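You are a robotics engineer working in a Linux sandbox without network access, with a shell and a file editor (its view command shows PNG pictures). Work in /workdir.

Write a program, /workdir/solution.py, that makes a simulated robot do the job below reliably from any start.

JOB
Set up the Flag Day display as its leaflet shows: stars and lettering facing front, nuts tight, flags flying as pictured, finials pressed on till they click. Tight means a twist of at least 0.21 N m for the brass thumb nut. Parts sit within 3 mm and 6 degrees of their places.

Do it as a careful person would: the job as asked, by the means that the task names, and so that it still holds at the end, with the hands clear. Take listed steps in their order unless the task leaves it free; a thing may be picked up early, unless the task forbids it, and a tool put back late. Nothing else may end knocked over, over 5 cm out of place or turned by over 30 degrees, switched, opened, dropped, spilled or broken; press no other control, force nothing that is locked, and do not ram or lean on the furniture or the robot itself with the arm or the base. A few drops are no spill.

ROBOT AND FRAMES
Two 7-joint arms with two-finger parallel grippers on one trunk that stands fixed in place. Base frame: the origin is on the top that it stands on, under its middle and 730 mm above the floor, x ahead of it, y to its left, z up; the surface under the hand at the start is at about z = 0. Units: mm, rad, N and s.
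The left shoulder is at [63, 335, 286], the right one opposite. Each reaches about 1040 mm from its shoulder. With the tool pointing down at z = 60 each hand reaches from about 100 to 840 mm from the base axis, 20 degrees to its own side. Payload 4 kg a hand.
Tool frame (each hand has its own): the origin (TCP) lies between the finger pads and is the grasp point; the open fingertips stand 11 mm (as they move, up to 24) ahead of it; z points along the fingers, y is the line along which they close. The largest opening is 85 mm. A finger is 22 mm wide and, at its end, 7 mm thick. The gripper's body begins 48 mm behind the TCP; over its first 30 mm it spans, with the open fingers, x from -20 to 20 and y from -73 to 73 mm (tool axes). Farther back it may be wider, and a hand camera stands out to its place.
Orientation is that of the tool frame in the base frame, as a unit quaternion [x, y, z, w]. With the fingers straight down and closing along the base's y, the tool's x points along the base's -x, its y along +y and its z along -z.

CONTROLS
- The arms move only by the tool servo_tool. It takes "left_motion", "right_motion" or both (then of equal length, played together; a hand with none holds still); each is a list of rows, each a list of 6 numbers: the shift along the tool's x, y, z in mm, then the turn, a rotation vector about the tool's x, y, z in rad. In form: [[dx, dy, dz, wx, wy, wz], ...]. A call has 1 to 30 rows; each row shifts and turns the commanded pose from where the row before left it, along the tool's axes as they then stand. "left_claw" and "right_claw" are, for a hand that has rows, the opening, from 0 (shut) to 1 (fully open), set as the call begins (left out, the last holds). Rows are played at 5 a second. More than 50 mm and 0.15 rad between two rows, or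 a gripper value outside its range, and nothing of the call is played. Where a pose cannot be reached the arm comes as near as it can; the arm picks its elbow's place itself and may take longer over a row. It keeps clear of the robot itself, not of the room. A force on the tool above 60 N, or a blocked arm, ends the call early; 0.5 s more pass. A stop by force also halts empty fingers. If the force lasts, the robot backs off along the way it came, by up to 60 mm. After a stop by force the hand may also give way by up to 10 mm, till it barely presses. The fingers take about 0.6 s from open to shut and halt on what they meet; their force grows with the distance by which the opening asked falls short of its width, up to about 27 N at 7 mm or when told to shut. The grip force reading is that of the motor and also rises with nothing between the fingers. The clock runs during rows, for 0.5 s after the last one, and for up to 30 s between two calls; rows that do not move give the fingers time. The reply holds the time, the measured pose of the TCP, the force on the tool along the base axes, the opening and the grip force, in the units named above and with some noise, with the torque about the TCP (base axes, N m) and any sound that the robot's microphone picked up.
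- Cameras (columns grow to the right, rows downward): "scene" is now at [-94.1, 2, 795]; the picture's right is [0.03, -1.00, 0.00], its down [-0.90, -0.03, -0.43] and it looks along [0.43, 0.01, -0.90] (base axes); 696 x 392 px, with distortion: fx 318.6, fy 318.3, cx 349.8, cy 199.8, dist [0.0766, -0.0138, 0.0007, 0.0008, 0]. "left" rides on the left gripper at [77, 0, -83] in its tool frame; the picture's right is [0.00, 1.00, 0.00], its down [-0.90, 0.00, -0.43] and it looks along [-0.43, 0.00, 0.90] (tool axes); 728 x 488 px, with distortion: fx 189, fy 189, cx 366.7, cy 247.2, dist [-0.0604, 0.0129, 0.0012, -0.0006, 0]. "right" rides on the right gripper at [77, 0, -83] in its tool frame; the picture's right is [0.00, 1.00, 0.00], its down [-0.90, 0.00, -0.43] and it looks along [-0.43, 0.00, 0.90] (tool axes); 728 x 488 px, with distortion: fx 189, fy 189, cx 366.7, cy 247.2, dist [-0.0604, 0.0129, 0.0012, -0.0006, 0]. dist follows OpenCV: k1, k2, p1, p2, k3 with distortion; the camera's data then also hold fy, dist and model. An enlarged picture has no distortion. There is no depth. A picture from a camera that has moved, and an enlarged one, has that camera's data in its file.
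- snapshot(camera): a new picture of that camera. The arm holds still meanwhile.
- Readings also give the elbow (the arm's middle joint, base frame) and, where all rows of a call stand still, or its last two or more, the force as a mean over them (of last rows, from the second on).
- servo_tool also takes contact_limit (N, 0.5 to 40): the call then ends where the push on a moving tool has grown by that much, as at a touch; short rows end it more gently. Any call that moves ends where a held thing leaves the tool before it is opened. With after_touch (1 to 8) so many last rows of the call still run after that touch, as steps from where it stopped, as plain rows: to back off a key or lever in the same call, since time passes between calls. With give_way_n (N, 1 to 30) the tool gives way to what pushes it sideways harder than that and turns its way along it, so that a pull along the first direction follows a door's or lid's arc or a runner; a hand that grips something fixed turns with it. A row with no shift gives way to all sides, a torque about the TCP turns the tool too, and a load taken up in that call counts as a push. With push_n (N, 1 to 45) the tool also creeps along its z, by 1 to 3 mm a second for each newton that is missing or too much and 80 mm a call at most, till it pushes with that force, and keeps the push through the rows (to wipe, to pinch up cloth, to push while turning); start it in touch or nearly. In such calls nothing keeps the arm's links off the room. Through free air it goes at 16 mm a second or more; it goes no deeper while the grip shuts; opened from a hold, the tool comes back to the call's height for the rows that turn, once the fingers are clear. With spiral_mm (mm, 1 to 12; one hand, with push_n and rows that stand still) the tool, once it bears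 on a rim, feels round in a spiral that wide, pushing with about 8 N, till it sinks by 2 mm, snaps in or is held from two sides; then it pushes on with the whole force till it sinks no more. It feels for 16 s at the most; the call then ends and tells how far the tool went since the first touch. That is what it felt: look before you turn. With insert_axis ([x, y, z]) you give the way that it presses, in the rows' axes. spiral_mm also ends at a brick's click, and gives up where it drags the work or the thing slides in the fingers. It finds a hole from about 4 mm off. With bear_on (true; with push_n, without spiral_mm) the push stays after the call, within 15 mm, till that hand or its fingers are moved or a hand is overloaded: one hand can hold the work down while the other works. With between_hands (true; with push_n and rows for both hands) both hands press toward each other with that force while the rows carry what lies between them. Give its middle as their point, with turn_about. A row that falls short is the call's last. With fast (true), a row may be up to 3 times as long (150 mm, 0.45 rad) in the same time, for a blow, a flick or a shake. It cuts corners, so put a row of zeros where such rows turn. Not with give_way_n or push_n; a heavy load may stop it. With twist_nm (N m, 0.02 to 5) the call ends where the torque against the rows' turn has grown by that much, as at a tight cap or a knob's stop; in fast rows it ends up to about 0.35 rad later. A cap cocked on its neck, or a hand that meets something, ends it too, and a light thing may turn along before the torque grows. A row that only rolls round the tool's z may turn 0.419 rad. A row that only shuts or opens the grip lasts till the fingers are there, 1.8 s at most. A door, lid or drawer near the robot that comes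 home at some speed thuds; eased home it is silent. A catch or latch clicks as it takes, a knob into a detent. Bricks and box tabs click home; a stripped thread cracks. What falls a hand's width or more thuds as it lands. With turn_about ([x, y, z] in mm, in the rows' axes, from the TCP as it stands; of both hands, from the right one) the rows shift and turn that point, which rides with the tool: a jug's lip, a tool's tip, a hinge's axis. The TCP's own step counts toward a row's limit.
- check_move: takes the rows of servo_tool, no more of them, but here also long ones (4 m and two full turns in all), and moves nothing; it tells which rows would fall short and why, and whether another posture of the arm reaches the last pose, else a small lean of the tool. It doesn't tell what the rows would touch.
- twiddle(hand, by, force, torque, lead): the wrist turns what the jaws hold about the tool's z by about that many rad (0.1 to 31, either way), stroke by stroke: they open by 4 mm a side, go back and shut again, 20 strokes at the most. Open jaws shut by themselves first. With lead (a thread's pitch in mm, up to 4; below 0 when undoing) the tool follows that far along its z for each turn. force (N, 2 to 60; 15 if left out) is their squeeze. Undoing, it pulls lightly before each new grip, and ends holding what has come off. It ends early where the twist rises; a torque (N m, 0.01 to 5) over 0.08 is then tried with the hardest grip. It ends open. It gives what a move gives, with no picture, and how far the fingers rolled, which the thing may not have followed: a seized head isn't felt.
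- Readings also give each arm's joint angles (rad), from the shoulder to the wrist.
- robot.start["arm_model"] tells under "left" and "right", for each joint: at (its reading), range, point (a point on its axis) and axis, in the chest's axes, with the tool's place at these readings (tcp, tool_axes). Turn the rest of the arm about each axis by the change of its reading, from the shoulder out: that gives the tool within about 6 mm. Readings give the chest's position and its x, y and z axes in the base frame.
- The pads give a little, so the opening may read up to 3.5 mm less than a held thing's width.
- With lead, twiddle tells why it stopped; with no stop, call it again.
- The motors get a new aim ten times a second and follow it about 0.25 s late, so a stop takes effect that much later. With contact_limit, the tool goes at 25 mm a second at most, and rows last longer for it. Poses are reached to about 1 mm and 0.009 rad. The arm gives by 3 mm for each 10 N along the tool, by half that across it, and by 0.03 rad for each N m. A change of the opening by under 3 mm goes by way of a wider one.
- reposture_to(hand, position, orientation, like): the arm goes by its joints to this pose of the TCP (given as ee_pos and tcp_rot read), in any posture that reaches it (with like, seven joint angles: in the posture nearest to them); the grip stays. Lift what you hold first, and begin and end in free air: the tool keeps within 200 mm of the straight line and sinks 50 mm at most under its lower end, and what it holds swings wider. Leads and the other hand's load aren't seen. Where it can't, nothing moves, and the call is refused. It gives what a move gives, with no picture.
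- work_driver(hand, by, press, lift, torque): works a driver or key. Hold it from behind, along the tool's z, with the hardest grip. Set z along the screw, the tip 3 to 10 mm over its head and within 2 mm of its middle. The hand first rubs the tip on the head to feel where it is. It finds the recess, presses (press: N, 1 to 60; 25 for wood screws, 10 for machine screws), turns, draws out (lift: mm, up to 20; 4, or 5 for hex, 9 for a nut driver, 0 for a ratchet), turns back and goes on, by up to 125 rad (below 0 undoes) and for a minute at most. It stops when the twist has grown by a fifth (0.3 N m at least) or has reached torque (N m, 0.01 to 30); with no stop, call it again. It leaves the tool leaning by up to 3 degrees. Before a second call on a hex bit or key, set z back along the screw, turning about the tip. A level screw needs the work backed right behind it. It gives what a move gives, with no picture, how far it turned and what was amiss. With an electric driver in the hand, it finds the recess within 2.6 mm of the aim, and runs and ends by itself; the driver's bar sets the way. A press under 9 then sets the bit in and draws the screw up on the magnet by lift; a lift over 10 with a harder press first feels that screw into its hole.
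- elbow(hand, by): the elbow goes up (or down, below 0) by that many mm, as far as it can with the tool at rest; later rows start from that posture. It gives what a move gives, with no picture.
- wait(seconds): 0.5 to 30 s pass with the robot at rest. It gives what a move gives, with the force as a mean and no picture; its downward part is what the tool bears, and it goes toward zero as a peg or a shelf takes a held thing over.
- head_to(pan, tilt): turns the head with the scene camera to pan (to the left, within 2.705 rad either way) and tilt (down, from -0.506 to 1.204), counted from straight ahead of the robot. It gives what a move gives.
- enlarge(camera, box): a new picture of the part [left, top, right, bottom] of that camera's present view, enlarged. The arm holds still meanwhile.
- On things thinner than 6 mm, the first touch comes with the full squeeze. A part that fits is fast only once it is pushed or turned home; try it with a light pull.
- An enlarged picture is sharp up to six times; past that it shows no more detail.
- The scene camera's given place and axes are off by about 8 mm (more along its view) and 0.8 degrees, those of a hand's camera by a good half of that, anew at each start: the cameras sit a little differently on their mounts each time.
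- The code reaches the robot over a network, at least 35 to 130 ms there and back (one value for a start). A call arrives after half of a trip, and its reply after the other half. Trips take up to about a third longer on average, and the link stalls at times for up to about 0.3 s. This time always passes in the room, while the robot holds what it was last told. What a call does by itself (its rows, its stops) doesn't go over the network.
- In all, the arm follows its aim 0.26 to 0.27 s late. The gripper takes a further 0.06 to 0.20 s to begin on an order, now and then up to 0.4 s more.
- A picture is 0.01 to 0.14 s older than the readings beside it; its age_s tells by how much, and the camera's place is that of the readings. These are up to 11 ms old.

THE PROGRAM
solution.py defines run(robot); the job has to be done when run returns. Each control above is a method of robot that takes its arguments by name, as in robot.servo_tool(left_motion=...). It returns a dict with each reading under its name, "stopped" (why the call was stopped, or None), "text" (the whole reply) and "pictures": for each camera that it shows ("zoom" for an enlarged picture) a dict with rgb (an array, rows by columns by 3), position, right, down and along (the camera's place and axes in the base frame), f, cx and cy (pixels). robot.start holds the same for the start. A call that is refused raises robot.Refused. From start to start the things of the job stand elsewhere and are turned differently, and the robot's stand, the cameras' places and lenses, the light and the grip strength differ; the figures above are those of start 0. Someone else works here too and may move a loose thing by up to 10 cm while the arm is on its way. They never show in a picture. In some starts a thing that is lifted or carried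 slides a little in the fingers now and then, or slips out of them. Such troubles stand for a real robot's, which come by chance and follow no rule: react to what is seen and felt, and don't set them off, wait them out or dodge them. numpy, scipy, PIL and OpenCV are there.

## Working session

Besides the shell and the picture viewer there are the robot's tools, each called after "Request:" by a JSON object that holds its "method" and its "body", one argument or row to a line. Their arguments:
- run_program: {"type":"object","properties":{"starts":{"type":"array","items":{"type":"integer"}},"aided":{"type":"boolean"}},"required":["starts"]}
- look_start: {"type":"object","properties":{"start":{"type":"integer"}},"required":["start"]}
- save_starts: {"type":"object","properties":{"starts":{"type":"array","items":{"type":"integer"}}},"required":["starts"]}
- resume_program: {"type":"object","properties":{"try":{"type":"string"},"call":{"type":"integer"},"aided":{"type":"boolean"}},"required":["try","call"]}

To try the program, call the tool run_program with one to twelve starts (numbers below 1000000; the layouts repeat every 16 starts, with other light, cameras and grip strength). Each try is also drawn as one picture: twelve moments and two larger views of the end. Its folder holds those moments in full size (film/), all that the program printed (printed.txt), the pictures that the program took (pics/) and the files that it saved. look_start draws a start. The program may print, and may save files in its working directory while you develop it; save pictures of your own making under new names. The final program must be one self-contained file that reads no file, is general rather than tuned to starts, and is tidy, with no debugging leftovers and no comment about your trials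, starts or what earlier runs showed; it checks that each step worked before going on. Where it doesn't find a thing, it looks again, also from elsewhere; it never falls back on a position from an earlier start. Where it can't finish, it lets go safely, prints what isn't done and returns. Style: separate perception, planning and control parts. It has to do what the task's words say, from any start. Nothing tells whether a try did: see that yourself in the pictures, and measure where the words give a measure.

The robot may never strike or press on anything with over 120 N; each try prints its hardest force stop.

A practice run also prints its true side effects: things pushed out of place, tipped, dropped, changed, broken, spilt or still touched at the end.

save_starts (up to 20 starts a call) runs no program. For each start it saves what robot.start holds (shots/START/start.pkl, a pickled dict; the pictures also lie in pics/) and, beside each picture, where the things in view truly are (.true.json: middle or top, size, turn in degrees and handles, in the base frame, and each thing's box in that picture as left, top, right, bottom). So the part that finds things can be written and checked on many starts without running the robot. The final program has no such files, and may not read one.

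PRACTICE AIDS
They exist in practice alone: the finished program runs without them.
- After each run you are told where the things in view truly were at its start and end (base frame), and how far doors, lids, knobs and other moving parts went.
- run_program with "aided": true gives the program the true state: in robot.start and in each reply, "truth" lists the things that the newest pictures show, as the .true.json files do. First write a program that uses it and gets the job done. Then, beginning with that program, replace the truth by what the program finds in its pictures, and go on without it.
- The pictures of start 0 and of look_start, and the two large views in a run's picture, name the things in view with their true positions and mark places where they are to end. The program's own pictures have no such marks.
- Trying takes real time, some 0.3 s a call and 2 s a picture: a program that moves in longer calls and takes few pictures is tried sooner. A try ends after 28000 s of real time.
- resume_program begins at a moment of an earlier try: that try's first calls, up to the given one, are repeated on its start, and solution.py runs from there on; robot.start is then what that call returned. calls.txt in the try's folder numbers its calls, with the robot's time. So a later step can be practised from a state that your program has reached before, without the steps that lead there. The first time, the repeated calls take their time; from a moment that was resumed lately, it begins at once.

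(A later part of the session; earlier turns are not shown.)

```bash
cd /workdir; cat src/a_models.py
```

```text
"""Sets up the Flag Day display in the order of its leaflet.

Parts of this file: geometry, models of the kit, perception, planning, control, the job.
Lengths are in mm and angles in rad; a pose is a 4 x 4 matrix, in the base frame unless said otherwise.
"""
from contextlib import suppress
from dataclasses import dataclass, field, replace
from functools import cached_property
from itertools import product

import cv2
import numpy as np
from scipy.optimize import linear_sum_assignment
from scipy.spatial.transform import Rotation

# ======================================================================================
# Geometry
# ======================================================================================

X, Y, Z = np.eye(3)
DEG = np.pi / 180


def frame(position=(0, 0, 0), rotation=np.eye(3)):
    pose = np.eye(4)
    pose[:3, :3], pose[:3, 3] = rotation, position
    return pose


def shift(x=0.0, y=0.0, z=0.0):
    return frame((x, y, z))


def turn(vector):
    return frame(rotation=cv2.Rodrigues(np.asarray(vector, float))[0])


def nudge(twist):
    """The pose for three shifts and a rotation vector."""
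    return shift(*twist[:3]) @ turn(twist[3:6])


def inverse(pose):
    return frame(-pose[:3, :3].T @ pose[:3, 3], pose[:3, :3].T)


def carry(pose, points):
    return np.asarray(points, float) @ pose[:3, :3].T + pose[:3, 3]


def carry_each(poses, points):
    """The points as each of the poses carries them: an array of poses by points by 3."""
    return points @ poses[:, :3, :3].transpose(0, 2, 1) + poses[:, None, :3, 3]


def rotation_vector(pose):
    return Rotation.from_matrix(pose[:3, :3]).as_rotvec()


def angle_between(a, b):
    return np.linalg.norm(rotation_vector(inverse(a) @ b))


def distance(a, b):
    return np.linalg.norm(a[:3, 3] - b[:3, 3])


def blend(a, b, share):
    """The pose at that share of the straight way from a to b."""
    rotation = (a @ turn(share * rotation_vector(inverse(a) @ b)))[:3, :3]
    return frame(a[:3, 3] + share * (b[:3, 3] - a[:3, 3]), rotation)


def from_axes(position, axes):
    left, _, right = np.linalg.svd(np.transpose(axes))
    return frame(position, left @ right)


def on_table(x, y, yaw=0.0):
    return shift(x, y) @ turn(yaw * Z)


def heading(pose):
    return np.arctan2(pose[1, 0], pose[0, 0])


def upright(pose):
    return pose[2, 2] > 0.65


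def unit(vector):
    return vector / (np.linalg.norm(vector, axis=-1, keepdims=True) + 1e-12)


@dataclass(eq=False)
class Box:
    pose: np.ndarray
    half: np.ndarray

    @staticmethod
    def spanning(xs, ys, zs):
        ends = np.array([xs, ys, zs], float)
        return Box(frame(ends.mean(axis=1)), np.abs(ends[:, 1] - ends[:, 0]) / 2)

    @staticmethod
    def along(start, end, radius):
        """The box around a link."""
        axis = unit(end - start)
        side = unit(np.cross(axis, (0.01, 1.0, 0.0)))
        pose = from_axes((start + end) / 2, (side, np.cross(axis, side), axis))
        return Box(pose, radius + Z * np.linalg.norm(end - start) / 2)

    def moved(self, pose):
        return type(self)(pose @ self.pose, self.half)

    def corners(self):
        return carry(self.pose, np.array(list(product((-1, 1), repeat=3))) * self.half)

    def gaps(self, points):
        """How far the points lie outside the box; below zero inside it."""
        return signed_length(np.abs(carry(inverse(self.pose), points)) - self.half)

    def crossing(self, eye, points):
        """At which shares of the way from the eye to each point the ray enters and leaves the box."""
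        back = inverse(self.pose)
        start = carry(back, eye)
        ray = carry(back, points) - start + 1e-9
        a, b = (-self.half - start) / ray, (self.half - start) / ray
        return np.minimum(a, b).max(axis=1), np.minimum(np.maximum(a, b).min(axis=1), 0.995)

    def hides(self, eye, points):
        enter, leave = self.crossing(eye, points)
        return (0 < enter) & (enter < leave)


class Drum(Box):
    """The cylinder about y that fits into the box."""

    def gaps(self, points):
        local = carry(inverse(self.pose), points)
        beyond = np.stack([np.hypot(local[..., 0], local[..., 2]), np.abs(local[..., 1])], axis=-1) - self.half[:2]
        return signed_length(beyond)

    def hides(self, eye, points):
        shares = np.linspace(*self.crossing(eye, points), 12, axis=1)
        inside = self.gaps(eye + shares[..., None] * (points - eye)[:, None]) < 0
        return super().hides(eye, points) & inside.any(axis=1)


def signed_length(beyond):
    return np.linalg.norm(np.maximum(beyond, 0), axis=-1) + np.minimum(beyond.max(axis=-1), 0)


def ring(radius, z=0.0, count=36):
    angle = np.linspace(0, 2 * np.pi, count, endpoint=False)
    return np.c_[radius * np.cos(angle), radius * np.sin(angle), np.full(count, z)]


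def oblong(dx, dy):
    return np.array([(-dx, -dy, 0), (dx, -dy, 0), (dx, dy, 0), (-dx, dy, 0)], float)


def lathe(*profile, count=36):
    """The points of a convex body of revolution, from (z, radius) pairs."""
    return np.vstack([ring(radius, z, count) for z, radius in profile])


def block(xs, ys, zs):
    return Box.spanning(xs, ys, zs).corners()


def balls(radius, xs, ys, zs):
    return np.array([(*centre, radius) for centre in product(xs, ys, zs)], float)


# ======================================================================================
# Models of the kit, the room and the hand
# A part's origin is the middle of its underside; x runs to the display's right, y to its back.
# ======================================================================================

FOOT_TOP, PLINTH_HEIGHT, EAR_HEIGHT, DOME_RADIUS = 17.8, 12.0, 14.0, 64.0
STUD_X, STUD_Y, STUD_TOP, STUD_HOLE = 98.0, 12.0, 54.0, 3.65
SLOT_Y, SLOT_HALF, SLOT_DEPTH = -40.0, (50.6, 3.3), 12.0
PLAQUE_HALF, PLAQUE_HEIGHT, HOLDER_FLOOR, HOLDER_TOP = 50.0, 42.0, 5.0, 16.0
NUT_HEIGHT, THREAD_LENGTH, THREAD_PITCH, TIGHT = 14.0, 7.3, 1.0, 0.21
FINIAL_HEIGHT, FINIAL_SOCKET = 34.0, 10.0
STAFF_RADIUS, SOCKET_RADIUS, SOCKET_DEPTH, RACK_FLOOR, RACK_TOP = 4.0, 4.2, 30.0, 10.0, 36.0
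STAFF_LENGTH = {"white": 180.0, "blue": 165.0, "red": 150.0}
BANNER_LENGTH, BANNER_HEIGHT, BANNER_DROP = 74.0, 48.0, 16.0
SAG = 2 * DEG       # a flag leans this much towards its banner, in the rack and in its socket
RACK_PITCH, RACK_ORDER = 56.0, ("white", "blue", "blue", "red", "red")
LEAFLET_HALF, LEAFLET_SLANT, LEAFLET_LEAN = 210.0, 297.0, 25 * DEG

# The arch's sockets in the leaflet's order: staff colour, lean to the right, y. Banners fly to the side they lean to.
SOCKETS = [("white", 0.0, 15.0), ("blue", 22 * DEG, 0.0), ("blue", -22 * DEG, 0.0),
           ("red", 44 * DEG, -15.0), ("red", -44 * DEG, -15.0)]


def socket_mouth(lean, y):
    """A socket's mouth in the arch's frame, with z out of the socket and x the way its banner flies."""
    return shift(y=y) @ turn(lean * Y) @ shift(z=DOME_RADIUS) @ turn((np.pi if lean < 0 else 0.0) * Z)


def sagged(pose, pivot):
    """A flag's pose once it has leant over about that height of its staff."""
    return pose @ shift(z=pivot) @ turn(SAG * Y) @ shift(z=-pivot)


def rack_slot(number):
    """Where a flag stands in the rack, whose origin is under the first flag and whose x is the way the banners fly."""
    return sagged(shift(0, -number * RACK_PITCH, RACK_FLOOR), 100)


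@dataclass(eq=False)
class Shape:
    """What a kind of thing looks like and how much room it takes, in its own frame."""
    name: str
    colour: str
    pieces: list                                    # convex point sets that make up its outline
    boxes: list                                     # its bulk as an obstacle
    balls: np.ndarray = None                        # its bulk when carried
    holes: list = field(default_factory=list)       # rims of dark holes, anticlockwise seen from outside
    creases: list = field(default_factory=list)     # rims of faces that show within the outline, likewise
    rests: list = field(default_factory=lambda: [np.eye(4)])   # the ways it can lie on the table
    period: float = 2 * np.pi                       # the turn about z after which its outline repeats

    @cached_property
    def points(self):
        return np.vstack(self.pieces)


def foot_shape():
    slot, top = oblong(*SLOT_HALF) + (0, SLOT_Y, FOOT_TOP), oblong(125, 55) + (0, 0, FOOT_TOP)
    studs = [Box.spanning((x - 3, x + 3), (STUD_Y - 3, STUD_Y + 3), (FOOT_TOP, STUD_TOP)) for x in (-STUD_X, STUD_X)]
    body = Box.spanning((-125, 125), (-55, 55), (0, FOOT_TOP))
    return Shape("foot", "iron", [body.corners()], [body] + studs, holes=[slot], creases=[top], period=np.pi)


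def stud_holes(z):
    return [ring(STUD_HOLE, z) + (x, 0, 0) for x in (-STUD_X, STUD_X)]


def plinth_shape():
    body = Box.spanning((-116, 116), (-29, 29), (0, PLINTH_HEIGHT))
    return Shape("plinth", "red", [body.corners()], [body], balls(7, np.linspace(-110, 110, 15), (-23, 0, 23), [7]),
                 stud_holes(PLINTH_HEIGHT), period=np.pi)


def arch_shape():
    angle = np.linspace(0, np.pi, 41)
    dome = np.array([(DOME_RADIUS * np.cos(a), y, DOME_RADIUS * np.sin(a)) for a in angle for y in (-27, 27)])
    ears = Box.spanning((-112, 112), (-18, 18), (0, EAR_HEIGHT))
    drum = Drum(np.eye(4), np.array([DOME_RADIUS, 27, DOME_RADIUS]))
    sockets = [carry(socket_mouth(lean, y), ring(SOCKET_RADIUS, -1.8)) for _, lean, y in SOCKETS]
    bulk = np.vstack([balls(8, np.linspace(-105, 105, 15), (-11, 11), [8]), balls(14, (-48, -16, 16, 48), (-14, 14), [15]),
                      balls(24, (-20, 20), [0], [38])])
    return Shape("arch", "blue", [dome, ears.corners()], [ears, drum], bulk, stud_holes(EAR_HEIGHT) + sockets,
                 period=np.pi)


def nut_shape():
    wheel = carry(turn(15 * DEG * Z), lathe((3.3, 14), (NUT_HEIGHT - 0.3, 14), (NUT_HEIGHT, 13.7), count=12))
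    return Shape("nut", "gold", [wheel], [Box.spanning((-12, 12), (-12, 12), (0, NUT_HEIGHT))],
                 balls(7, (-6, 6), (-6, 6), [7]), period=30 * DEG)


def plaque_shape(hidden=0.0):
    body = Box.spanning((-50, 50), (-3, 3), (hidden, PLAQUE_HEIGHT))
    return Shape("plaque", "white", [body.corners()], [body], balls(4, np.linspace(-46, 46, 9), [0], (4, 21, 38)),
                 rests=[shift(z=HOLDER_FLOOR)], period=np.pi)


def flag_shape(colour):
    top, r = STAFF_LENGTH[colour], STAFF_RADIUS
    staff = lathe((0, 2.45), (0.4, 3.2), (1.5, r), (top - 1.5, r), (top - 0.4, 3.2), (top, 2.45))
    low, high = top - BANNER_DROP - BANNER_HEIGHT, top - BANNER_DROP
    boxes = [Box.spanning((-r, r), (-r, r), (0, top)), Box.spanning((r, r + BANNER_LENGTH), (-1, 1), (low, high))]
    bulk = np.vstack([balls(r, [0], [0], np.linspace(r, top - r, 16)),
                      balls(4, np.linspace(12, BANNER_LENGTH, 6), [0], np.linspace(low + 4, high - 4, 4))])
    return Shape(colour + " flag", colour, [staff], boxes, bulk, creases=[ring(2.45, top)], rests=[shift(z=RACK_FLOOR)])


def finial_shape():
    pieces = [lathe((0, 7.5), (13.5, 7.5), (15, 5.5)),
              lathe((16, 5.5), (18, 7.3), (20, 8.0), (23, 7.4), (27, 5.4), (31, 3.1), (FINIAL_HEIGHT, 1.0))]
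    return Shape("finial", "gold", pieces, [Box.spanning((-7, 7), (-7, 7), (0, FINIAL_HEIGHT))],
                 balls(7, [0], [0], (7, 17, 27)), period=0.0)


def leaflet_shape():
    sheet = Box.spanning((-LEAFLET_HALF, LEAFLET_HALF), (0, 3), (0, LEAFLET_SLANT)).moved(turn(-LEAFLET_LEAN * X))
    prop = Box.spanning((-LEAFLET_HALF, LEAFLET_HALF), (70, 190), (0, 150))
    return Shape("leaflet", "white", [sheet.corners()], [sheet, prop])


FOOT, PLINTH, ARCH, NUT, FINIAL, LEAFLET = (make() for make in (foot_shape, plinth_shape, arch_shape, nut_shape,
                                                                finial_shape, leaflet_shape))
PLAQUE, PLAQUE_IN_HOLDER = plaque_shape(), plaque_shape(HOLDER_TOP - HOLDER_FLOOR)
FLAGS = {colour: flag_shape(colour) for colour in STAFF_LENGTH}
FALLEN_FINIAL = replace(FINIAL, rests=[shift(z=7.5) @ turn(88.6 * DEG * Y)])
PART_OF = {PLAQUE_IN_HOLDER: PLAQUE, FALLEN_FINIAL: FINIAL}

KIT = {PLINTH: 1, ARCH: 1, NUT: 2, PLAQUE: 1, FINIAL: 5} | {shape: RACK_ORDER.count(colour) for colour, shape in FLAGS.items()}

RACK = Box.spanning((-27, 21), (-4 * RACK_PITCH - 33, 33), (0, RACK_TOP))
HOLDER = Box.spanning((-62, 62), (-18, 18), (0, HOLDER_TOP))

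TOOL_DOWN = turn(np.pi * Y)
FULL_OPENING, WRIST_BACK, CAMERA_AT = 85.0, 309.0, (77.0, 0.0, -83.0)
TRUNK = [Box.spanning((-50, 50), (-50, 50), (0, 45)), Box.spanning((-110, 92), (-27, 27), (60, 112)),
         Box.spanning((-18, 18), (-18, 18), (0, 720)).moved(shift(-8, 0, 110) @ turn(-16 * DEG * Y)),
         Box.spanning((-220, -50), (-70, 70), (740, 900))]


def fingertip(opening):
    """How far the fingertips stand ahead of the TCP."""
    return np.interp(opening, (0, 15, 29, 45, 59, 72, 85), (24.3, 24.4, 23.7, 21.8, 19.0, 15.5, 11.0))


def hand_balls(opening):
    """The bulk of the gripper with its cameras, in the tool frame."""
    tip, y = fingertip(opening), opening / 2

    def pair(radius, xs, side, zs):
        return balls(radius, xs, (-side, side), zs)

    return np.vstack([pair(3.5, (-7.5, 0, 7.5), y + 3.5, [tip - 3.5]), pair(6, (-5, 5), y + 6, (tip - 11, tip - 21, tip - 31)),
                      pair(9, (-4, 4), y + 19, [tip - 48]), pair(9, (-9, 9), y + 4, [tip - 50]),
                      pair(13, [0], 31 + 0.65 * y, [tip - 65]), pair(14, [0], 45 + y / 3, [-68]), pair(21, [0], 14, [-69]),
                      pair(17, [-42], 10, (-93, -114)), pair(25, [81], 8, [-101]), pair(27, [55], 26, [-160]),
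                      balls(41, [0], [0], (-108, -140))])


def hand_boxes(opening):
    """What the hand hides from its own camera, in the tool frame."""
    tip, y = fingertip(opening), opening / 2
    boxes = [Box.spanning((-21, 21), (-45, 45), (-85, -48))]
    for side in (-1, 1):
        boxes.append(Box.spanning((-12, 12), (side * (y + 0.3), side * (y + 13)), (tip - 40, tip + 0.7)))
        boxes.append(Box.spanning((-19, 19), (side * (y + 0.3), side * (y + 40)), (-80, tip - 33)))
    return boxes
```

```bash
cd /workdir; cat src/c_planning.py
```

```text
# ======================================================================================
# Planning
# ======================================================================================

class Setback(Exception):
    """An attempt went wrong in a way that another attempt may mend."""


class Refusal(Setback):
    """The robot refused a call, and did not move."""


class DeadEnd(Exception):
    """The job cannot be finished."""


@dataclass(eq=False)
class Thing:
    shape: Shape
    pose: np.ndarray
    certainty: float = 0.0      # the score of the best picture of it
    outline: Shape = None       # what shows of it, if that is less than its shape

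    def way_out(self):
        """The shift that frees it: along its own z if it stands in or on something, else off the table."""
        return 40 * self.pose[:3, 2] if upright(self.pose) and self.pose[2, 3] > 2 else 14 * Z

    def middle(self):
        return carry(self.pose, self.shape.points.mean(axis=0))

    def boxes(self):
        return [box.moved(self.pose) for box in self.shape.boxes]


def boxes_of(things):
    return [box for thing in things for box in thing.boxes()]


class Arm:
    """One arm's kinematics. Postures come in arrays, one row of seven joint angles each."""
    LOWEST = np.array([-2.8, -1.2, -2.8, 0.3, -2.6, 0.2, -2.9])
    HIGHEST = np.array([2.8, 2.0, 2.8, 2.47, 2.6, 1.98, 2.9])
    SWIVELS = (0.0, -0.6, 0.6, -1.2, 1.2)

    def __init__(self, side, model, chest):
        self.side, self.zero = side, np.array(model["at"])
        self.points = carry(chest, model["point"])
        self.axes = unit(np.array(model["axis"]) @ chest[:3, :3].T)
        self.tool = chest @ from_axes(model["tcp"], model["tool_axes"])
        self.spin = np.sign(self.axes[0, 2])
        # Out of the other arm's way: the left arm turns aside, the right one, which has the wall beside it, stands up.
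        self.parked = np.array([0.7 * self.spin, -0.25, 0, 1.5, 0, 1.89, 0] if side == "left" else [0, -0.45, 0, 0.75, 0, 1.3, 0])

    def forward(self, postures):
        """The tool's poses, and the points and directions of the joints' axes."""
        motion = np.tile(np.eye(4), (len(postures), 1, 1))
        points, axes = [], []
        for point, axis, angle in zip(self.points, self.axes, (postures - self.zero).T):
            points.append(motion[:, :3, :3] @ point + motion[:, :3, 3])
            axes.append(motion[:, :3, :3] @ axis)
            step = np.tile(np.eye(4), (len(postures), 1, 1))
            step[:, :3, :3] = Rotation.from_rotvec(angle[:, None] * axis).as_matrix()
            step[:, :3, 3] = point - step[:, :3, :3] @ point
            motion = motion @ step
        return motion @ self.tool, np.stack(points, axis=1), np.stack(axes, axis=1)

    def solve(self, tools, swivel):
        """Postures that reach the poses with the third joint at swivel, and their strain (infinite if out of reach)."""
        wrists = tools[:, :3, 3] - WRIST_BACK * tools[:, :3, 2] - self.points[1]
        postures = np.tile([0.0, 0.4, 0.0, 1.6, 0.0, 1.1, 0.0], (len(tools), 1))
        postures[:, 0], postures[:, 2] = self.spin * np.arctan2(wrists[:, 1], wrists[:, 0]), swivel
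        free, open_ = [0, 1, 3, 4, 5], np.arange(len(tools))
        for _ in range(18):
            now, points, axes = self.forward(postures[open_])
            goal, pointing = tools[open_], now[:, None, :3, 2]
            miss = np.c_[(goal[:, :3, 3] - now[:, :3, 3]) / 300, goal[:, :3, 2] - now[:, :3, 2]]
            slopes = np.concatenate([np.cross(axes, now[:, None, :3, 3] - points) / 300, np.cross(axes, pointing)], axis=2)[:, free]
            step = np.linalg.solve(slopes @ slopes.transpose(0, 2, 1) + 2e-3 * np.eye(5), slopes @ miss[:, :, None])[:, :, 0]
            postures[np.ix_(open_, free)] += step / np.maximum(1, np.abs(step).max(axis=1, keepdims=True) / 0.5)
            open_ = open_[np.abs(miss).max(axis=1) > 3e-3]
            if not len(open_):
                break
        now, _, axes = self.forward(postures)
        x_now, x_goal = now[:, :3, 0], tools[:, :3, 0]
        postures[:, 6] = np.arctan2((np.cross(x_now, x_goal) * axes[:, 6]).sum(axis=1), (x_now * x_goal).sum(axis=1))
        slack = np.minimum(postures - self.LOWEST, self.HIGHEST - postures)
        strain = 0.4 * (np.clip(1 - slack / 0.3, 0, 1) ** 2).sum(axis=1) + 0.15 * np.abs(swivel)
        strain[(slack < 0).any(axis=1)] = np.inf
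        strain[open_] = np.inf
        return postures, strain

    def joints(self, postures):
        """Shoulder, elbow, wrist and flange."""
        tools, points, _ = self.forward(postures)
        return points[:, 1], points[:, 3], points[:, 5], tools[:, :3, 3] - 175 * tools[:, :3, 2]

    def link_balls(self, postures):
        shoulder, elbow, wrist, flange = self.joints(postures)
        links = ((shoulder, elbow, 7), (elbow, wrist, 6), (wrist, flange, 3))
        centres = [start + share * (end - start) for start, end, count in links for share in np.arange(1, count + 1) / count]
        return np.stack(centres[2:], axis=1), np.array([50] * 4 + [62] + [46] * 5 + [54] + [42] * 3, float)

    def boxes(self, posture):
        shoulder, elbow, wrist, flange = (point[0] for point in self.joints(posture[None]))
        tool = self.forward(posture[None])[0][0]
        return [Box.along(shoulder * (1, 1, 0), shoulder, 55), Box.along(shoulder, elbow, 58), Box.along(elbow, wrist, 52),
                Box.along(wrist, flange, 48), Box.spanning((-58, 104), (-73, 73), (-190, 24)).moved(tool)]


def crowding(centres, radii, margins, boxes):
    """For each row of balls, how far they intrude on their margins around the boxes; infinite where they would touch."""
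    cost, middles = np.zeros(len(centres)), centres.mean(axis=1)
    nearby = (np.linalg.norm(centres - middles[:, None], axis=2) + radii + margins).max(axis=1)
    for box in boxes:
        rows = np.flatnonzero((box.gaps(middles) < nearby) & np.isfinite(cost))
        gaps = box.gaps(centres[rows]) - radii
        cost[rows] += np.where(gaps.min(axis=1) < 0.3, np.inf, np.maximum(1 - (gaps / margins).min(axis=1), 0) ** 2)
    return cost


def hand_crowding(tools, bulk, boxes, extra=0.0):
    """The crowding of balls that ride with the tool: those near the fingertips need the least margin."""
    margins = np.clip(4 + 0.1 * (20 - bulk[:, 2]), 4, 30) + extra
    return crowding(carry_each(tools, bulk[:, :3]), bulk[:, 3], margins, boxes)


def arm_crowding(arm, postures, boxes):
    centres, radii = arm.link_balls(postures)
    return crowding(centres, radii, np.full(len(radii), 45.0), boxes)


def rate(arm, strokes, bulk, boxes):
    """The cost of each stroke (a few tool poses that are passed in one posture), and the posture for its last pose."""
    count, length = strokes.shape[:2]
    cost = hand_crowding(strokes.reshape(-1, 4, 4), bulk, boxes).reshape(count, length).max(axis=1)
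    best, chosen = np.full(count, np.inf), np.zeros((count, 7))
    for swivel in Arm.SWIVELS:
        rows = np.flatnonzero(np.isfinite(cost) & (best > 0.15 * abs(swivel) + 0.05))
        if len(rows):
            postures, strain = arm.solve(strokes[rows].reshape(-1, 4, 4), swivel)
            valid = np.isfinite(strain)
            strain[valid] += arm_crowding(arm, postures[valid], boxes)
            strain, postures = strain.reshape(-1, length).max(axis=1), postures.reshape(-1, length, 7)
            strain[np.ptp(postures, axis=1).max(axis=1) > 1.5] = np.inf
            better = strain < best[rows]
            best[rows[better]], chosen[rows[better]] = strain[better], postures[better, -1]
    return cost + best, chosen


# ---- Grips ----

@dataclass(eq=False)
class Grip:
    tool: np.ndarray        # the tool's pose in the part's frame
    cost: float


def grip_at(height, aside, azimuth, tilt, width, cost=0.0):
    """A grip with the fingertips at that height of the part and that far aside, across the closing line.
    It is turned by azimuth about the part's z, and tilted about the closing line."""
    tool = turn(azimuth * DEG * Z) @ shift(aside, 0, height) @ TOOL_DOWN @ turn(tilt * DEG * Y) @ shift(z=-fingertip(width))
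    return Grip(tool, cost + 0.25 * (tilt / 30) ** 2)


def corner_drop(tilt):
    """How far below the middle of a tilted fingertip its corner lies."""
    return 9.0 * abs(np.sin(tilt * DEG))


def plinth_grips():
    return [grip_at(2 + corner_drop(tilt), x, azimuth, tilt, 58, (x / 80) ** 2)
            for x, azimuth, tilt in product((-75, -60, -40, -20, 0, 20, 40, 60, 75), (0, 180), (-30, -15, 0, 15, 30))]


def arch_grips():
    return [grip_at(z, x, azimuth, tilt, 54, (x / 50) ** 2 + (z - 22) / 60)
            for x, z, azimuth, tilt in product((-25, 0, 25), (22, 36), (0, 180), (-40, -25, -12, 0, 12, 25, 40))]


def nut_grips():
    return [grip_at(3, 0, 0, 0, 28)]


def plaque_grips():
    return [grip_at(z, x, azimuth, tilt, 6, (x / 60) ** 2 + (z - 22) / 40)
            for x, z, azimuth, tilt in product((-38, -30, 30, 38), (26, 30, 34), (0, 180), range(-40, 41, 10))]


def flag_grips(shape):
    """At the top of the staff: with the fingers on both sides of the banner, or turned any way above it."""
    top = STAFF_LENGTH[shape.colour]
    astride = [grip_at(top - depth, 0, azimuth, tilt, 8, 0.02 * (24 - depth) + 0.0005 * azimuth)
               for depth, azimuth, tilt in product((24, 17, 11), (0, 180), range(-44, 45, 11))]
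    azimuths = [angle for angle in range(0, 360, 30 if shape.colour == "red" else 90) if angle % 180]
    above = [grip_at(top - 13 + corner_drop(tilt), aside, azimuth, tilt, 8, 0.15 + 0.02 * abs(aside) + 0.1 * bool(azimuth % 90))
             for aside, azimuth, tilt in product((-4, 0, 4), azimuths, range(-44, 45, 11))]
    return astride + above


def finial_grips():
    return [grip_at(z + corner_drop(tilt), x, 0, tilt, 16, 0.03 * abs(x) + 0.03 * (z - 3))
            for x, z, tilt in product((-6, -3, 0, 3, 6), (3, 9), range(-45, 46, 15))]


def likes_of(shape, pose):
    """The poses in which a thing of that shape looks and works the same."""
    count = {FINIAL: 24, NUT: 12, PLINTH: 2}.get(shape, 1)
    angles = np.linspace(0, 2 * np.pi, count, endpoint=False)
    return np.array([pose @ turn(angle * Z) for angle in angles])


@dataclass(eq=False)
class Reach:
    """A way to get at a part: its pose (one of its likes) and the posture in which the hand hovers over it."""
    part: np.ndarray
    hover: np.ndarray
    posture: np.ndarray
    cost: float


def best_reaches(arm, grips, parts, way, bulk, boxes):
    """For each grip the best of the part's poses; way(tool) is the shift from there to where the hand hovers."""
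    tools = [part @ grip for grip in grips for part in parts]
    strokes = np.array([[frame(share * way(tool)) @ tool for share in (0.0, 0.3, 1.0)] for tool in tools])
    cost, postures = rate(arm, strokes, bulk, boxes)
    cost = cost + 0.03 * np.abs(postures[:, 6])
    rows = np.arange(len(grips)) * len(parts) + cost.reshape(len(grips), -1).argmin(axis=1)
    return [Reach(parts[row % len(parts)], strokes[row, -1], postures[row], cost[row]) for row in rows]


def best_viewpoint(arm, target, span, bulk, boxes, azimuth=None, across=None):
    """A pose, with its posture and cost, from which the hand's camera sees the target from about that far.
    azimuth is the preferred turn of the hand; across is the normal of a plane that is not to be seen edge-on."""
    asides = (0.0,) if across is None else (0.0, -0.8, 0.8)
    options = list(product(np.arange(12) * 30 * DEG, (0, -20 * DEG, 20 * DEG, -40 * DEG, 40 * DEG), (1.0, 0.8), asides))
    tools = np.array([frame(target) @ turn(yaw * Z) @ TOOL_DOWN @ turn(tilt * Y) @ shift(-55, aside * share * span, 83 - share * span)
                      for yaw, tilt, share, aside in options])
    yaw, tilt, share, _ = np.transpose(options)
    eyes = carry_each(tools, np.array([CAMERA_AT]))[:, 0]
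    rows = np.arange(len(tools)) if across is None else np.flatnonzero(np.abs(unit(eyes - target) @ across) > 0.55)
    cost, postures = rate(arm, tools[rows, None], bulk + (0, 0, 0, 12), boxes)
    cost += (tilt ** 2 + 1 - share)[rows] + (0.1 * np.abs(postures[:, 6]) if azimuth is None else 1 - np.cos(yaw[rows] - azimuth))
    if across is not None:
        cost += 0.3 * (eyes[rows, 0] > target[0])
    best = cost.argmin()
    return tools[rows[best]], postures[best], cost[best]


# ---- Routes ----

def near_upper_arm(arm, postures, tools, bulk):
    """Infinite for the postures in which something that rides with the tool comes near the arm's own upper link."""
    shoulder, elbow = (point[:, None] for point in arm.joints(postures)[:2])
    centres, link = carry_each(tools, bulk[:, :3]) - shoulder, elbow - shoulder
    shares = np.clip((centres * link).sum(axis=2) / (link * link).sum(axis=2), 0, 1)
    gaps = np.linalg.norm(centres - shares[..., None] * link, axis=2) - bulk[:, 3]
    return np.where(gaps.min(axis=1) < 75, np.inf, 0.0)


def swing_costs(arm, starts, ends, bulk, boxes, samples=32):
    """The cost of going by the joints from each start posture to its end posture."""
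    postures = np.linspace(starts, ends, samples, axis=1).reshape(-1, 7)
    tools = arm.forward(postures)[0]
    cost = 2 * hand_crowding(tools, bulk + (0, 0, 0, 5), boxes, extra=22.0) + arm_crowding(arm, postures, boxes)
    cost += near_upper_arm(arm, postures, tools, bulk)
    cost, places = cost.reshape(-1, samples), tools[:, :3, 3].reshape(-1, samples, 3)
    lean = np.arccos(np.clip(-tools[:, 2, 2], -1, 1)).reshape(-1, samples)
    line = np.linspace(places[:, 0], places[:, -1], samples, axis=1)
    astray = (places[:, :, 2].min(axis=1) < line[:, :, 2].min(axis=1) - 40) | (np.linalg.norm(places - line, axis=2).max(axis=1) > 170)
    return np.where(astray, np.inf, cost.max(axis=1) + cost.mean(axis=1) + 0.5 * np.maximum(lean - 0.8, 0).max(axis=1))


def exits(arm, tool, posture, bulk, boxes):
    """Postures out in the open that straight moves from the tool's pose lead to, and the cost of each move."""
    slants = [unit(np.array([np.cos(a), np.sin(a), 0.5])) for a in np.arange(8) * 45 * DEG]
    ways, lengths = np.array([Z, -tool[:3, 2]] + slants), np.arange(0, 301, 10.0)
    tools = np.array([frame(length * way) @ tool for way in ways for length in lengths])
    postures, strain = arm.solve(tools, posture[2])
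    cost = hand_crowding(tools, bulk, boxes) + arm_crowding(arm, postures, boxes)
    cost[~np.isfinite(strain) | (np.abs(postures - posture).max(axis=1) > 1.5)] = np.inf
    cost, postures = cost.reshape(len(ways), -1), postures.reshape(len(ways), -1, 7)
    cost[:, 0], postures[:, 0] = 0.0, posture
    cost = np.maximum.accumulate(cost, axis=1) + lengths / 1000
    stops = [0, 3, 6, 10, 14, 19, 24, 30]
    others, toll = postures[1:, stops[1:]].reshape(-1, 7), cost[1:, stops[1:]].ravel() + 0.15
    best = np.argsort(toll + swing_costs(arm, others, others, bulk, boxes, samples=1))[:3]
    postures, cost = np.vstack([postures[0, stops], others[best]]), np.append(cost[0, stops], toll[best])
    return postures[np.isfinite(cost)], cost[np.isfinite(cost)]


def plan_route(arm, start, start_posture, goal, goal_posture, bulk, boxes):
    """Straight out, across by the joints (if that is better, by way of a further posture) and straight in.
    Returns the postures between these legs."""
    def table(starts, ends):
        pairs = np.array(list(product(starts, ends)))
        return swing_costs(arm, pairs[:, 0], pairs[:, 1], bulk, boxes).reshape(len(starts), len(ends))

    outs, out_cost = exits(arm, start, start_posture, bulk, boxes)
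    ins, in_cost = exits(arm, goal, goal_posture, bulk, boxes)
    direct = out_cost[:, None] + table(outs, ins) + in_cost
    i, j = np.unravel_index(direct.argmin(), direct.shape)
    best, route = direct[i, j], [outs[i], ins[j]]
    if best > 0.9:
        random = np.random.default_rng(0)
        vias = outs[-1] + random.uniform(size=(400, 1)) * (ins[-1] - outs[-1]) + (0, -0.2, 0, 0, 0, 0, 0)
        vias += random.normal(size=vias.shape) * (0.25, 0.25, 0, 0.3, 0.2, 0.2, 0.8)
        vias = np.clip(vias, Arm.LOWEST + 0.2, Arm.HIGHEST - 0.2)
        vias = vias[swing_costs(arm, vias, vias, bulk, boxes, samples=1) < 0.2][:30]
        if len(vias):
            first, second = out_cost[:, None] + table(outs, vias), in_cost[:, None] + table(ins, vias)
            total = first.min(axis=0) + second.min(axis=0) + 0.3
            k = total.argmin()
            if total[k] < best:
                best, route = total[k], [outs[first[:, k].argmin()], vias[k], ins[second[:, k].argmin()]]
    if not np.isfinite(best):
        raise Setback(f"no clear route for the {arm.side} arm")
    return np.array(route)


# ---- The steps of the leaflet ----

HOVER = 55.0            # how high over a loose part the hand stops to look
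STRAIGHT = 2.5 * DEG    # a banner that is turned by less flies as pictured


@dataclass(eq=False)
class Step:
    name: str
    shape: Shape
    base: "Step"            # the step of the part that this one goes on
    seat: np.ndarray        # where the part ends, in the frame of that part
    entry: float = 0.0      # how far it slides along its z to get there
    grips: list = None
    width: float = 0.0      # of the part between the fingers
    play: float = 12.0      # by how much more the fingers open around it
    thing: Thing = None     # the part, once it is in place
    retaken: bool = False   # whether the part has sat askew once and been taken out again

    def goal(self):
        return self.base.thing.pose @ self.seat if self.base else self.seat

    def towards(self, home):
        """The step that only stands the part in that pose."""
        return replace(self, base=None, seat=home, entry=np.linalg.norm(Thing(self.shape, home).way_out()) - 14)

    def twist(self):
        """By how much a flag is turned about its staff, out of the plane of the display."""
        local = inverse(self.base.thing.pose) @ self.thing.pose
        wanted = unit(np.cross(Y, local[:3, 2])) * np.sign(self.seat[0, 0])
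        return np.arctan2(np.cross(wanted, local[:3, 0]) @ local[:3, 2], wanted @ local[:3, 0])


def banner_set(colour, lean):
    """The inner banners are set a little towards the back, so that a finger fits between each and the next staff."""
    return 0.0 if colour == "red" else 2 * DEG * (-1 if lean < 0 else 1)


def leaflet_steps():
    """The foot's step, and the others in the leaflet's order; the steps of one list may be taken in any order."""
    ear_top = FOOT_TOP + PLINTH_HEIGHT + EAR_HEIGHT
    foot = Step("foot", FOOT, None, None)
    plinth = Step("plinth", PLINTH, foot, shift(0, STUD_Y, FOOT_TOP), STUD_TOP - FOOT_TOP, plinth_grips(), 58)
    arch = Step("arch", ARCH, foot, shift(0, STUD_Y, ear_top - EAR_HEIGHT), STUD_TOP - ear_top + EAR_HEIGHT, arch_grips(), 54)
    nuts = [Step(f"{side} nut", NUT, foot, shift(x, STUD_Y, ear_top), STUD_TOP - ear_top, nut_grips(), 28)
            for side, x in (("left", -STUD_X), ("right", STUD_X))]
    plaque = Step("plaque", PLAQUE, foot, shift(0, SLOT_Y, FOOT_TOP - SLOT_DEPTH), SLOT_DEPTH, plaque_grips(), 6)
    flags = [Step(f"{'' if lean == 0 else 'right ' if lean > 0 else 'left '}{colour} flag", FLAGS[colour], arch,
                  socket_mouth(lean, y) @ shift(z=-SOCKET_DEPTH) @ turn(banner_set(colour, lean) * Z), SOCKET_DEPTH,
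                  flag_grips(FLAGS[colour]), 8, 14) for colour, lean, y in SOCKETS]
    finials = [Step(f"finial of the {flag.name}", FINIAL, flag, shift(z=STAFF_LENGTH[flag.shape.colour] - FINIAL_SOCKET),
                    FINIAL_SOCKET, finial_grips(), 16) for flag in reversed(flags)]
    return foot, [[plinth], [arch], nuts, [plaque], flags[:1], flags[1:3], flags[3:], finials]


class Room:
    """What is known of the table: the foot, the loose and the mounted parts, and what else is in the way."""

    def __init__(self, columns, right_limit):
        self.foot, self.leaflets, self.loose, self.mounted = None, [], [], []
        self.columns = columns              # the boxes of the arms' feet
        self.stands = {}                    # the poses of the rack and of the plaque's holder
        self.right_limit = right_limit      # the arms keep to the left of this y, for the wall's sake

    def things(self):
        return ([self.foot] if self.foot else []) + self.leaflets + self.loose + self.mounted

    def boxes(self, without=None):
        far = (-2000, 2000)
        boxes = TRUNK + self.columns + self.stand_boxes() + [Box.spanning(far, far, (-500, -2)), Box.spanning(far, (-2000, self.right_limit), far)]
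        if self.foot is None:
            return boxes + [Box.spanning((120, 900), far, (0, 200)), Box.spanning((610, 900), far, (0, 270))]
        boxes.append(Box.spanning((60, 900), (self.foot.pose[1, 3] + 520, 2000), (0, 80)))
        return boxes + boxes_of(thing for thing in self.things() if thing is not without)

    def known(self, shape):
        """The loose things of that shape, the surest first."""
        return sorted((thing for thing in self.loose if thing.shape is shape), key=lambda thing: -thing.certainty)

    @staticmethod
    def missing(shape, things):
        """Whether the kit has more parts of that shape than these things hold."""
        return sum(thing.shape is shape for thing in things) < KIT[shape]

    def stand_boxes(self):
        return [box.moved(pose) for box, pose in self.stands.items()]

    def free_spots(self):
        """A few spots on the table with room around them, that both hands can get at."""
        spots = np.array(list(product(range(200, 500, 50), range(-250, 251, 50), [0])), float)
        room = np.min([box.gaps(spots + 90 * Z) for box in self.boxes()] + [box.gaps(spots) for box in boxes_of(self.things())], axis=0)
        return spots[np.argsort(np.abs(spots[:, 1]) / 20 - room)[:5]]

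    def homes(self, shape):
        """Poses in which a loose part of that shape can stand."""
        if shape in FLAGS.values():
            slots = [self.stands[RACK] @ rack_slot(number) for number in range(len(RACK_ORDER))]
            return [slot for slot in slots if all(distance(slot, thing.pose) > 20 for thing in self.loose if upright(thing.pose))]
        if shape is PLAQUE:
            return [self.stands[HOLDER] @ shift(z=HOLDER_FLOOR) @ turn(angle * Z) for angle in (0, np.pi)]
        return [on_table(x, y, heading(self.foot.pose)) for x, y, _ in self.free_spots()]

    def move_foot(self, pose):
        """Takes a new measure of the foot; what is mounted on it goes along."""
        motion = pose @ inverse(self.foot.pose)
        for thing in [self.foot] + self.mounted:
            thing.pose = motion @ thing.pose


@dataclass(eq=False)
class Plan:
    arm: Arm
    step: Step
    thing: Thing
    grip: np.ndarray
    pick: Reach
    cost: float


def pick_reaches(arm, step, grips, thing, boxes):
    """Parts that stand in something are approached along their own z, the others along the fingers."""
    def way(tool):
        return HOVER * (unit(thing.way_out()) if np.linalg.norm(thing.way_out()) > 20 else -tool[:3, 2])

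    return best_reaches(arm, grips, likes_of(step.shape, thing.pose), way, hand_balls(step.width + step.play), boxes)


def seat_reaches(arm, step, grips, boxes, likes=None, leeway=0.0):
    """The part hovers over the mouth of its seat, where the hand's camera should see its lower end.
    leeway is how much nearer than usual the hand may come to things."""
    way = (step.entry + 20) * step.goal()[:3, 2]
    likes = likes_of(step.shape, step.goal()) if likes is None else likes
    reaches = best_reaches(arm, grips, likes, lambda tool: way, hand_balls(step.width) - (0, 0, 0, leeway), boxes)
    lower_end = step.goal()[:3, 3] + way + np.outer(np.linspace(0, 0.3, 4), step.shape.points[:, 2].max() * unit(way))
    for reach in reaches:
        if np.isfinite(reach.cost) and any(box.hides(carry(reach.hover, CAMERA_AT), lower_end).any() for box in boxes):
            reach.cost += 0.6
    return reaches


def plan_hover(arm, step, grip, boxes, tried=None):
    """How to hold the part over its seat; if that can be done, turned well away from the pose that was tried."""
    reach = seat_reaches(arm, step, [grip], boxes, leeway=2.0)[0]
    others = [] if tried is None else [like for like in likes_of(step.shape, step.goal()) if abs(like[:3, 0] @ tried[:3, 0]) < 0.7]
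    if others and (other := seat_reaches(arm, step, [grip], boxes, others, 2.0)[0]).cost < reach.cost + 0.7:
        return other
    if not np.isfinite(reach.cost):
        raise Setback(f"the {step.name} cannot be seated as it is held")
    return reach


class HoleSearch:
    """Where to try next for a hole that should lie at (0, 0), given where it was not."""

    def __init__(self):
        self.spots = np.array(list(product(np.arange(-5, 5.01, 0.2), repeat=2)))
        far = np.linalg.norm(self.spots, axis=1)
        self.belief, self.errors = (1 + (far / 1.2) ** 2) ** -2.5, []
        self.aim = np.zeros(2)

    def missed_at(self, spot):
        self.belief *= 1 - 0.9 * np.exp(-(np.linalg.norm(self.spots - spot, axis=1) / 0.8) ** 4)
        self.errors.append(spot - self.aim)
        side = int(np.sqrt(len(self.spots)))
        best = self.spots[cv2.GaussianBlur(self.belief.reshape(side, side), (0, 0), 2.5).argmax()]
        self.aim = best - np.clip(np.sum(self.errors, axis=0) / (len(self.errors) + 1), -1.5, 1.5)


def plan_stage(arms, tolls, steps, things, room):
    """Shares out the things among steps that take the same kind of part, and plans the first of these steps, if any can be.
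    tolls tells for each arm what it costs to bring it into play."""
    grips = steps[0].grips
    tools, plans = [grip.tool for grip in grips], {}
    for arm, other in zip(arms, reversed(arms)):
        parked = other.boxes(other.parked)
        seats = [seat_reaches(arm, step, tools, room.boxes() + parked) for step in steps]
        picks = [pick_reaches(arm, steps[0], tools, thing, room.boxes(without=thing) + parked) for thing in things]
        for (i, step), (j, thing) in product(enumerate(steps), enumerate(things)):
            costs = [grip.cost + pick.cost + seat.cost for grip, pick, seat in zip(grips, picks[j], seats[i])]
            best = int(np.argmin(costs))
            plan = Plan(arm, step, thing, tools[best], picks[j][best], costs[best] + tolls[arm.side])
            plans[i, j] = min(plan, plans.get((i, j), plan), key=lambda option: option.cost)
    table = np.array([[min(plans[i, j].cost, 100.0) for j in range(len(things))] for i in range(len(steps))])
    chosen = [plans[pair] for pair in zip(*linear_sum_assignment(table)) if np.isfinite(plans[pair].cost)]
    return min(chosen, key=lambda plan: tolls[plan.arm.side], default=None)


def plan_regrip(arms, tolls, step, room):
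    """Plans to take hold of a mounted finial, by its bulb."""
    grips = [grip_at(14, 0, 0, tilt, step.width) for tilt in range(-45, 46, 15)]
    plans = []
    for arm, other in zip(arms, reversed(arms)):
        boxes = room.boxes(without=step.thing) + other.boxes(other.parked)
        picks = pick_reaches(arm, step, [grip.tool for grip in grips], step.thing, boxes)
        plans += [Plan(arm, step, step.thing, grip.tool, pick, grip.cost + pick.cost + tolls[arm.side]) for grip, pick in zip(grips, picks)]
    best = min(plans, key=lambda plan: plan.cost)
    if not np.isfinite(best.cost):
        raise Setback(f"no way to take hold of the {step.name}")
    return best


def free_roll(arm, posture, bulk, boxes):
    """How far the hand can roll back (below zero) and forth about its z from that posture.
    The elbow swivels along with a roll, to the side that spares the last joint."""
    ends = []
    for sense in (-1, 1):
        rolls = sense * np.arange(0, max(2.7 + sense * posture[6], 0.1), 0.1)
        tools = arm.forward(posture[None])[0][0] @ np.array([turn(roll * Z) for roll in rolls])
        one, other = (arm.solve(tools, posture[2] + side * 0.5 * rolls)[0] for side in (-1, 1))
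        postures = np.where(np.abs(one[:, 6:]) < np.abs(other[:, 6:]), one, other)
        blocked = np.flatnonzero((hand_crowding(tools, bulk, boxes) > 0.35) | (arm_crowding(arm, postures, boxes) > 0.6))
        ends.append(rolls[max(blocked[0] - 1, 0)] if len(blocked) else rolls[-1])
    return ends


def carried_bulk(shape, in_hand, opening):
    held = shape.balls.copy()
    held[:, :3] = carry(in_hand, held[:, :3])
    return np.vstack([hand_balls(opening), held])
```

```bash
cd /workdir; cat src/d_control.py
```

```text
# ======================================================================================
# Control
# ======================================================================================

STILL = [0.0] * 6


class Link:
    """Calls the robot and keeps its newest readings."""

    def __init__(self, robot):
        self.robot, self.readings = robot, dict(robot.start)
        self.clicks = 0

    def call(self, control, **arguments):
        try:
            reply = getattr(self.robot, control)(**arguments)
        except self.robot.Refused as refusal:
            raise Refusal(f"{control} was refused: {refusal}") from refusal
        self.readings.update(reply)
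        self.clicks += any(sound in str(reply.get("heard")) for sound in ("snap", "click"))
        return reply


def stated_pose(picture):
    return from_axes(picture["position"], (picture["right"], picture["down"], picture["along"]))


class Camera:
    def __init__(self, link, name):
        self.link, self.name = link, name
        self.first = link.readings["pictures"][name]
        self.wood = None

    def take(self, pose, points):
        """A picture, enlarged so that it just holds the points if any are given; pose is where the camera is."""
        if points is None:
            return self.link.call("snapshot", camera=self.name)["pictures"][self.name]
        local = carry(inverse(pose), points)
        rays = np.c_[np.clip(local[:, :2] / np.maximum(local[:, 2:], 1.0), -2, 2), np.ones(len(local))]
        lens = np.array([[self.first["f"], 0, self.first["cx"]], [0, self.first["fy"], self.first["cy"]], [0, 0, 1]])
        pixels = cv2.projectPoints(rays, np.zeros(3), np.zeros(3), lens, np.asarray(self.first["dist"], float))[0][:, 0]
        size = np.array(self.first["rgb"].shape[1::-1])
        low, high = np.clip(pixels.min(axis=0), 0, size), np.clip(pixels.max(axis=0), 0, size)
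        span = size * np.clip(((high - low) / size).max(), 1 / 6, 1)
        corner = np.clip((low + high - span) / 2, 0, size - span)
        return self.link.call("enlarge", camera=self.name, box=[int(n) for n in (*corner, *(corner + span))])["pictures"]["zoom"]

    def view(self, picture, pose):
        view = View(picture, pose)
        if self.wood is None:
            self.wood = wood_colour(view)
        view.wood = self.wood
        return view


class Head:
    def __init__(self, link):
        self.link, self.camera = link, Camera(link, "scene")

    def look(self, pan):
        self.link.call("head_to", pan=float(pan), tilt=1.05)
        picture = self.camera.take(None, None)
        return self.camera.view(picture, stated_pose(picture))


def rows_through(poses):
    """Rows of servo_tool that lead from the first pose through the others."""
    steps = [inverse(a) @ b for a, b in zip(poses, poses[1:])]
    return [[float(value) for value in (*step[:3, 3], *rotation_vector(step))] for step in steps]


def rows_between(start, goal, pace):
    """Rows for the straight way between two poses, at most pace mm each."""
    count = int(np.ceil(max(distance(start, goal) / pace, angle_between(start, goal) / 0.12, 1e-3)))
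    return rows_through([blend(start, goal, share) for share in np.linspace(0, 1, count + 1)])


def rolling_rows(angle, sink=0.0, pace=0.41):
    """Rows that roll the tool about its z while it goes along it."""
    count = max(1, int(np.ceil(abs(angle) / pace)))
    return [[0.0, 0.0, float(sink / count), 0.0, 0.0, float(angle / count)]] * count


class Hand:
    """One arm with its gripper and its camera."""

    def __init__(self, link, side):
        self.link, self.side, self.camera = link, side, Camera(link, side)
        self.arm = Arm(side, link.readings["arm_model"][side], from_axes(link.readings["chest position"], link.readings["chest axes"]))
        self.stated_mount = inverse(self.arm.forward(self.posture[None])[0][0]) @ stated_pose(self.camera.first)
        self.mount, self.calibrated = self.stated_mount, False
        self.aim = self.tool                        # the commanded pose, which rows are counted from
        self.load, self.in_hand = None, None        # the shape that is held, and its pose in the tool frame

    def reading(self, name):
        return np.array(self.link.readings[f"{self.side}_{name}"], float)

    @property
    def tool(self):
        return frame(self.reading("ee_pos"), Rotation.from_quat(self.reading("tcp_rot")).as_matrix())

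    @property
    def posture(self):
        return self.reading("joint angles")

    @property
    def opening(self):
        return float(self.reading("gripper_width"))

    @property
    def held(self):
        return self.tool @ self.in_hand

    def bulk(self):
        return carried_bulk(self.load, self.in_hand, self.opening) if self.load else hand_balls(self.opening)

    def load_boxes(self):
        return [box.moved(self.held) for box in self.load.boxes] if self.load else []

    def rightmost(self):
        """The least y of the arm and its hand."""
        centres, radii = self.arm.link_balls(self.posture[None])
        bulk = self.bulk()
        return min((centres[0, :, 1] - radii).min(), (carry(self.tool, bulk[:, :3])[:, 1] - bulk[:, 3]).min())

    def look(self, points=None, screens=()):
        """A view of the points. The picture's axes tell the tool's turn more finely than its reading does."""
        picture = self.camera.take(self.tool @ self.mount, points)
        tool = frame(self.reading("ee_pos"), (stated_pose(picture) @ inverse(self.stated_mount))[:3, :3])
        view = self.camera.view(picture, tool @ self.mount)
        view.tool, view.screens = tool, [box.moved(tool) for box in hand_boxes(self.opening)] + list(screens)
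        return view

    def sees(self, points, across):
        """Whether the camera has the points in a near and free view that is not edge-on to the plane with that normal."""
        camera = self.tool @ self.mount
        local = carry(inverse(camera), points)
        inside = (np.abs(local[:, :2]) < local[:, 2:] * (1.3, 0.9)).all() and local[:, 2].max() < 380
        hidden = any(box.moved(self.tool).hides(camera[:3, 3], points).any() for box in hand_boxes(self.opening))
        return inside and not hidden and abs(unit(camera[:3, 3] - points.mean(axis=0)) @ across) > 0.4

    def play(self, rows, opening=None, **options):
        """Plays rows and keeps track of the commanded pose. Returns the reply."""
        if opening is not None:
            options[f"{self.side}_claw"] = float(np.clip(opening / FULL_OPENING, 0, 1))
        reply = self.link.call("servo_tool", **{f"{self.side}_motion": rows}, **options)
        line = [self.aim]
        for row in rows:
            line += [line[-1] @ nudge(np.multiply(row, share)) for share in np.linspace(0.1, 1, 10)]
        if "push_n" in options or "give_way_n" in options or "twist_nm" in options and reply["stopped"]:
            self.aim = self.tool
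        elif reply["stopped"]:
            self.aim = min(line, key=lambda pose: distance(pose, self.tool) + 100 * angle_between(pose, self.tool))
        else:
            self.aim = line[-1]
        if reply["stopped"] and not options.keys() & {"contact_limit", "push_n", "twist_nm"}:
            raise Setback(f"the {self.side} arm was stopped: {reply['stopped']}")
        return reply

    def follow(self, poses, pace=30.0):
        """Goes straight from one of the poses to the next."""
        rows = [row for start, goal in zip([self.aim, *poses], poses) for row in rows_between(start, goal, pace)] + [STILL]
        for first in range(0, len(rows), 30):
            self.play(rows[first:first + 30])
        if distance(self.tool, poses[-1]) > 12 or angle_between(self.tool, poses[-1]) > 0.15:
            self.aim = self.tool
            raise Setback(f"the {self.side} arm fell short of its goal")

    def glide(self, goal, pace=30.0):
        self.follow([goal], pace)

    def feel_towards(self, goal, force, pace=5.0, **options):
        """Goes straight towards the pose till it is there or meets that force. Returns the reply."""
        rows = rows_between(self.aim, goal, max(pace, distance(self.aim, goal) / 28))
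        return self.play(rows + [STILL], contact_limit=force, **options)

    def move_by(self, way, pace=12.0):
        self.glide(frame(way) @ self.aim, pace)

    def swing(self, posture):
        """Goes by the joints to the posture; where that is refused, takes the tool along the same path by rows."""
        tool = self.arm.forward(posture[None])[0][0]
        try:
            reply = self.link.call("reposture_to", hand=self.side, position=tool[:3, 3].tolist(), like=posture.tolist(),
                                   orientation=Rotation.from_matrix(tool[:3, :3]).as_quat().tolist())
        except Refusal:
            return self.follow(self.arm.forward(np.linspace(self.posture, posture, 16)[1:])[0], 40.0)
        self.aim = tool
        if reply["stopped"] or distance(self.tool, tool) > 12:
            self.aim = self.tool
            raise Setback(f"the {self.side} arm did not get across: {reply['stopped']}")

    def travel(self, goal, posture, boxes):
        """Takes the tool, with what it holds, around the boxes to the pose."""
        if np.abs(posture - self.posture).max() < 0.12 and distance(self.tool, goal) < 25:
            return self.glide(goal)
        route = plan_route(self.arm, self.tool, self.posture, goal, posture, self.bulk(), boxes)
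        out = self.arm.forward(route[:1])[0][0]
        if distance(self.tool, out) > 5:
            self.glide(out)
        for stop in route[1:]:
            self.swing(stop)
        if distance(self.aim, goal) > 2:
            self.glide(goal)

    def set_fingers(self, opening):
        if abs(opening - self.opening) > 1.5:
            self.play([STILL] * 2, opening)

    def squeeze(self):
        self.play([STILL] * 3, 0.0)

    def holds(self, width):
        return width - 4.5 < self.opening < width + 2.5
```

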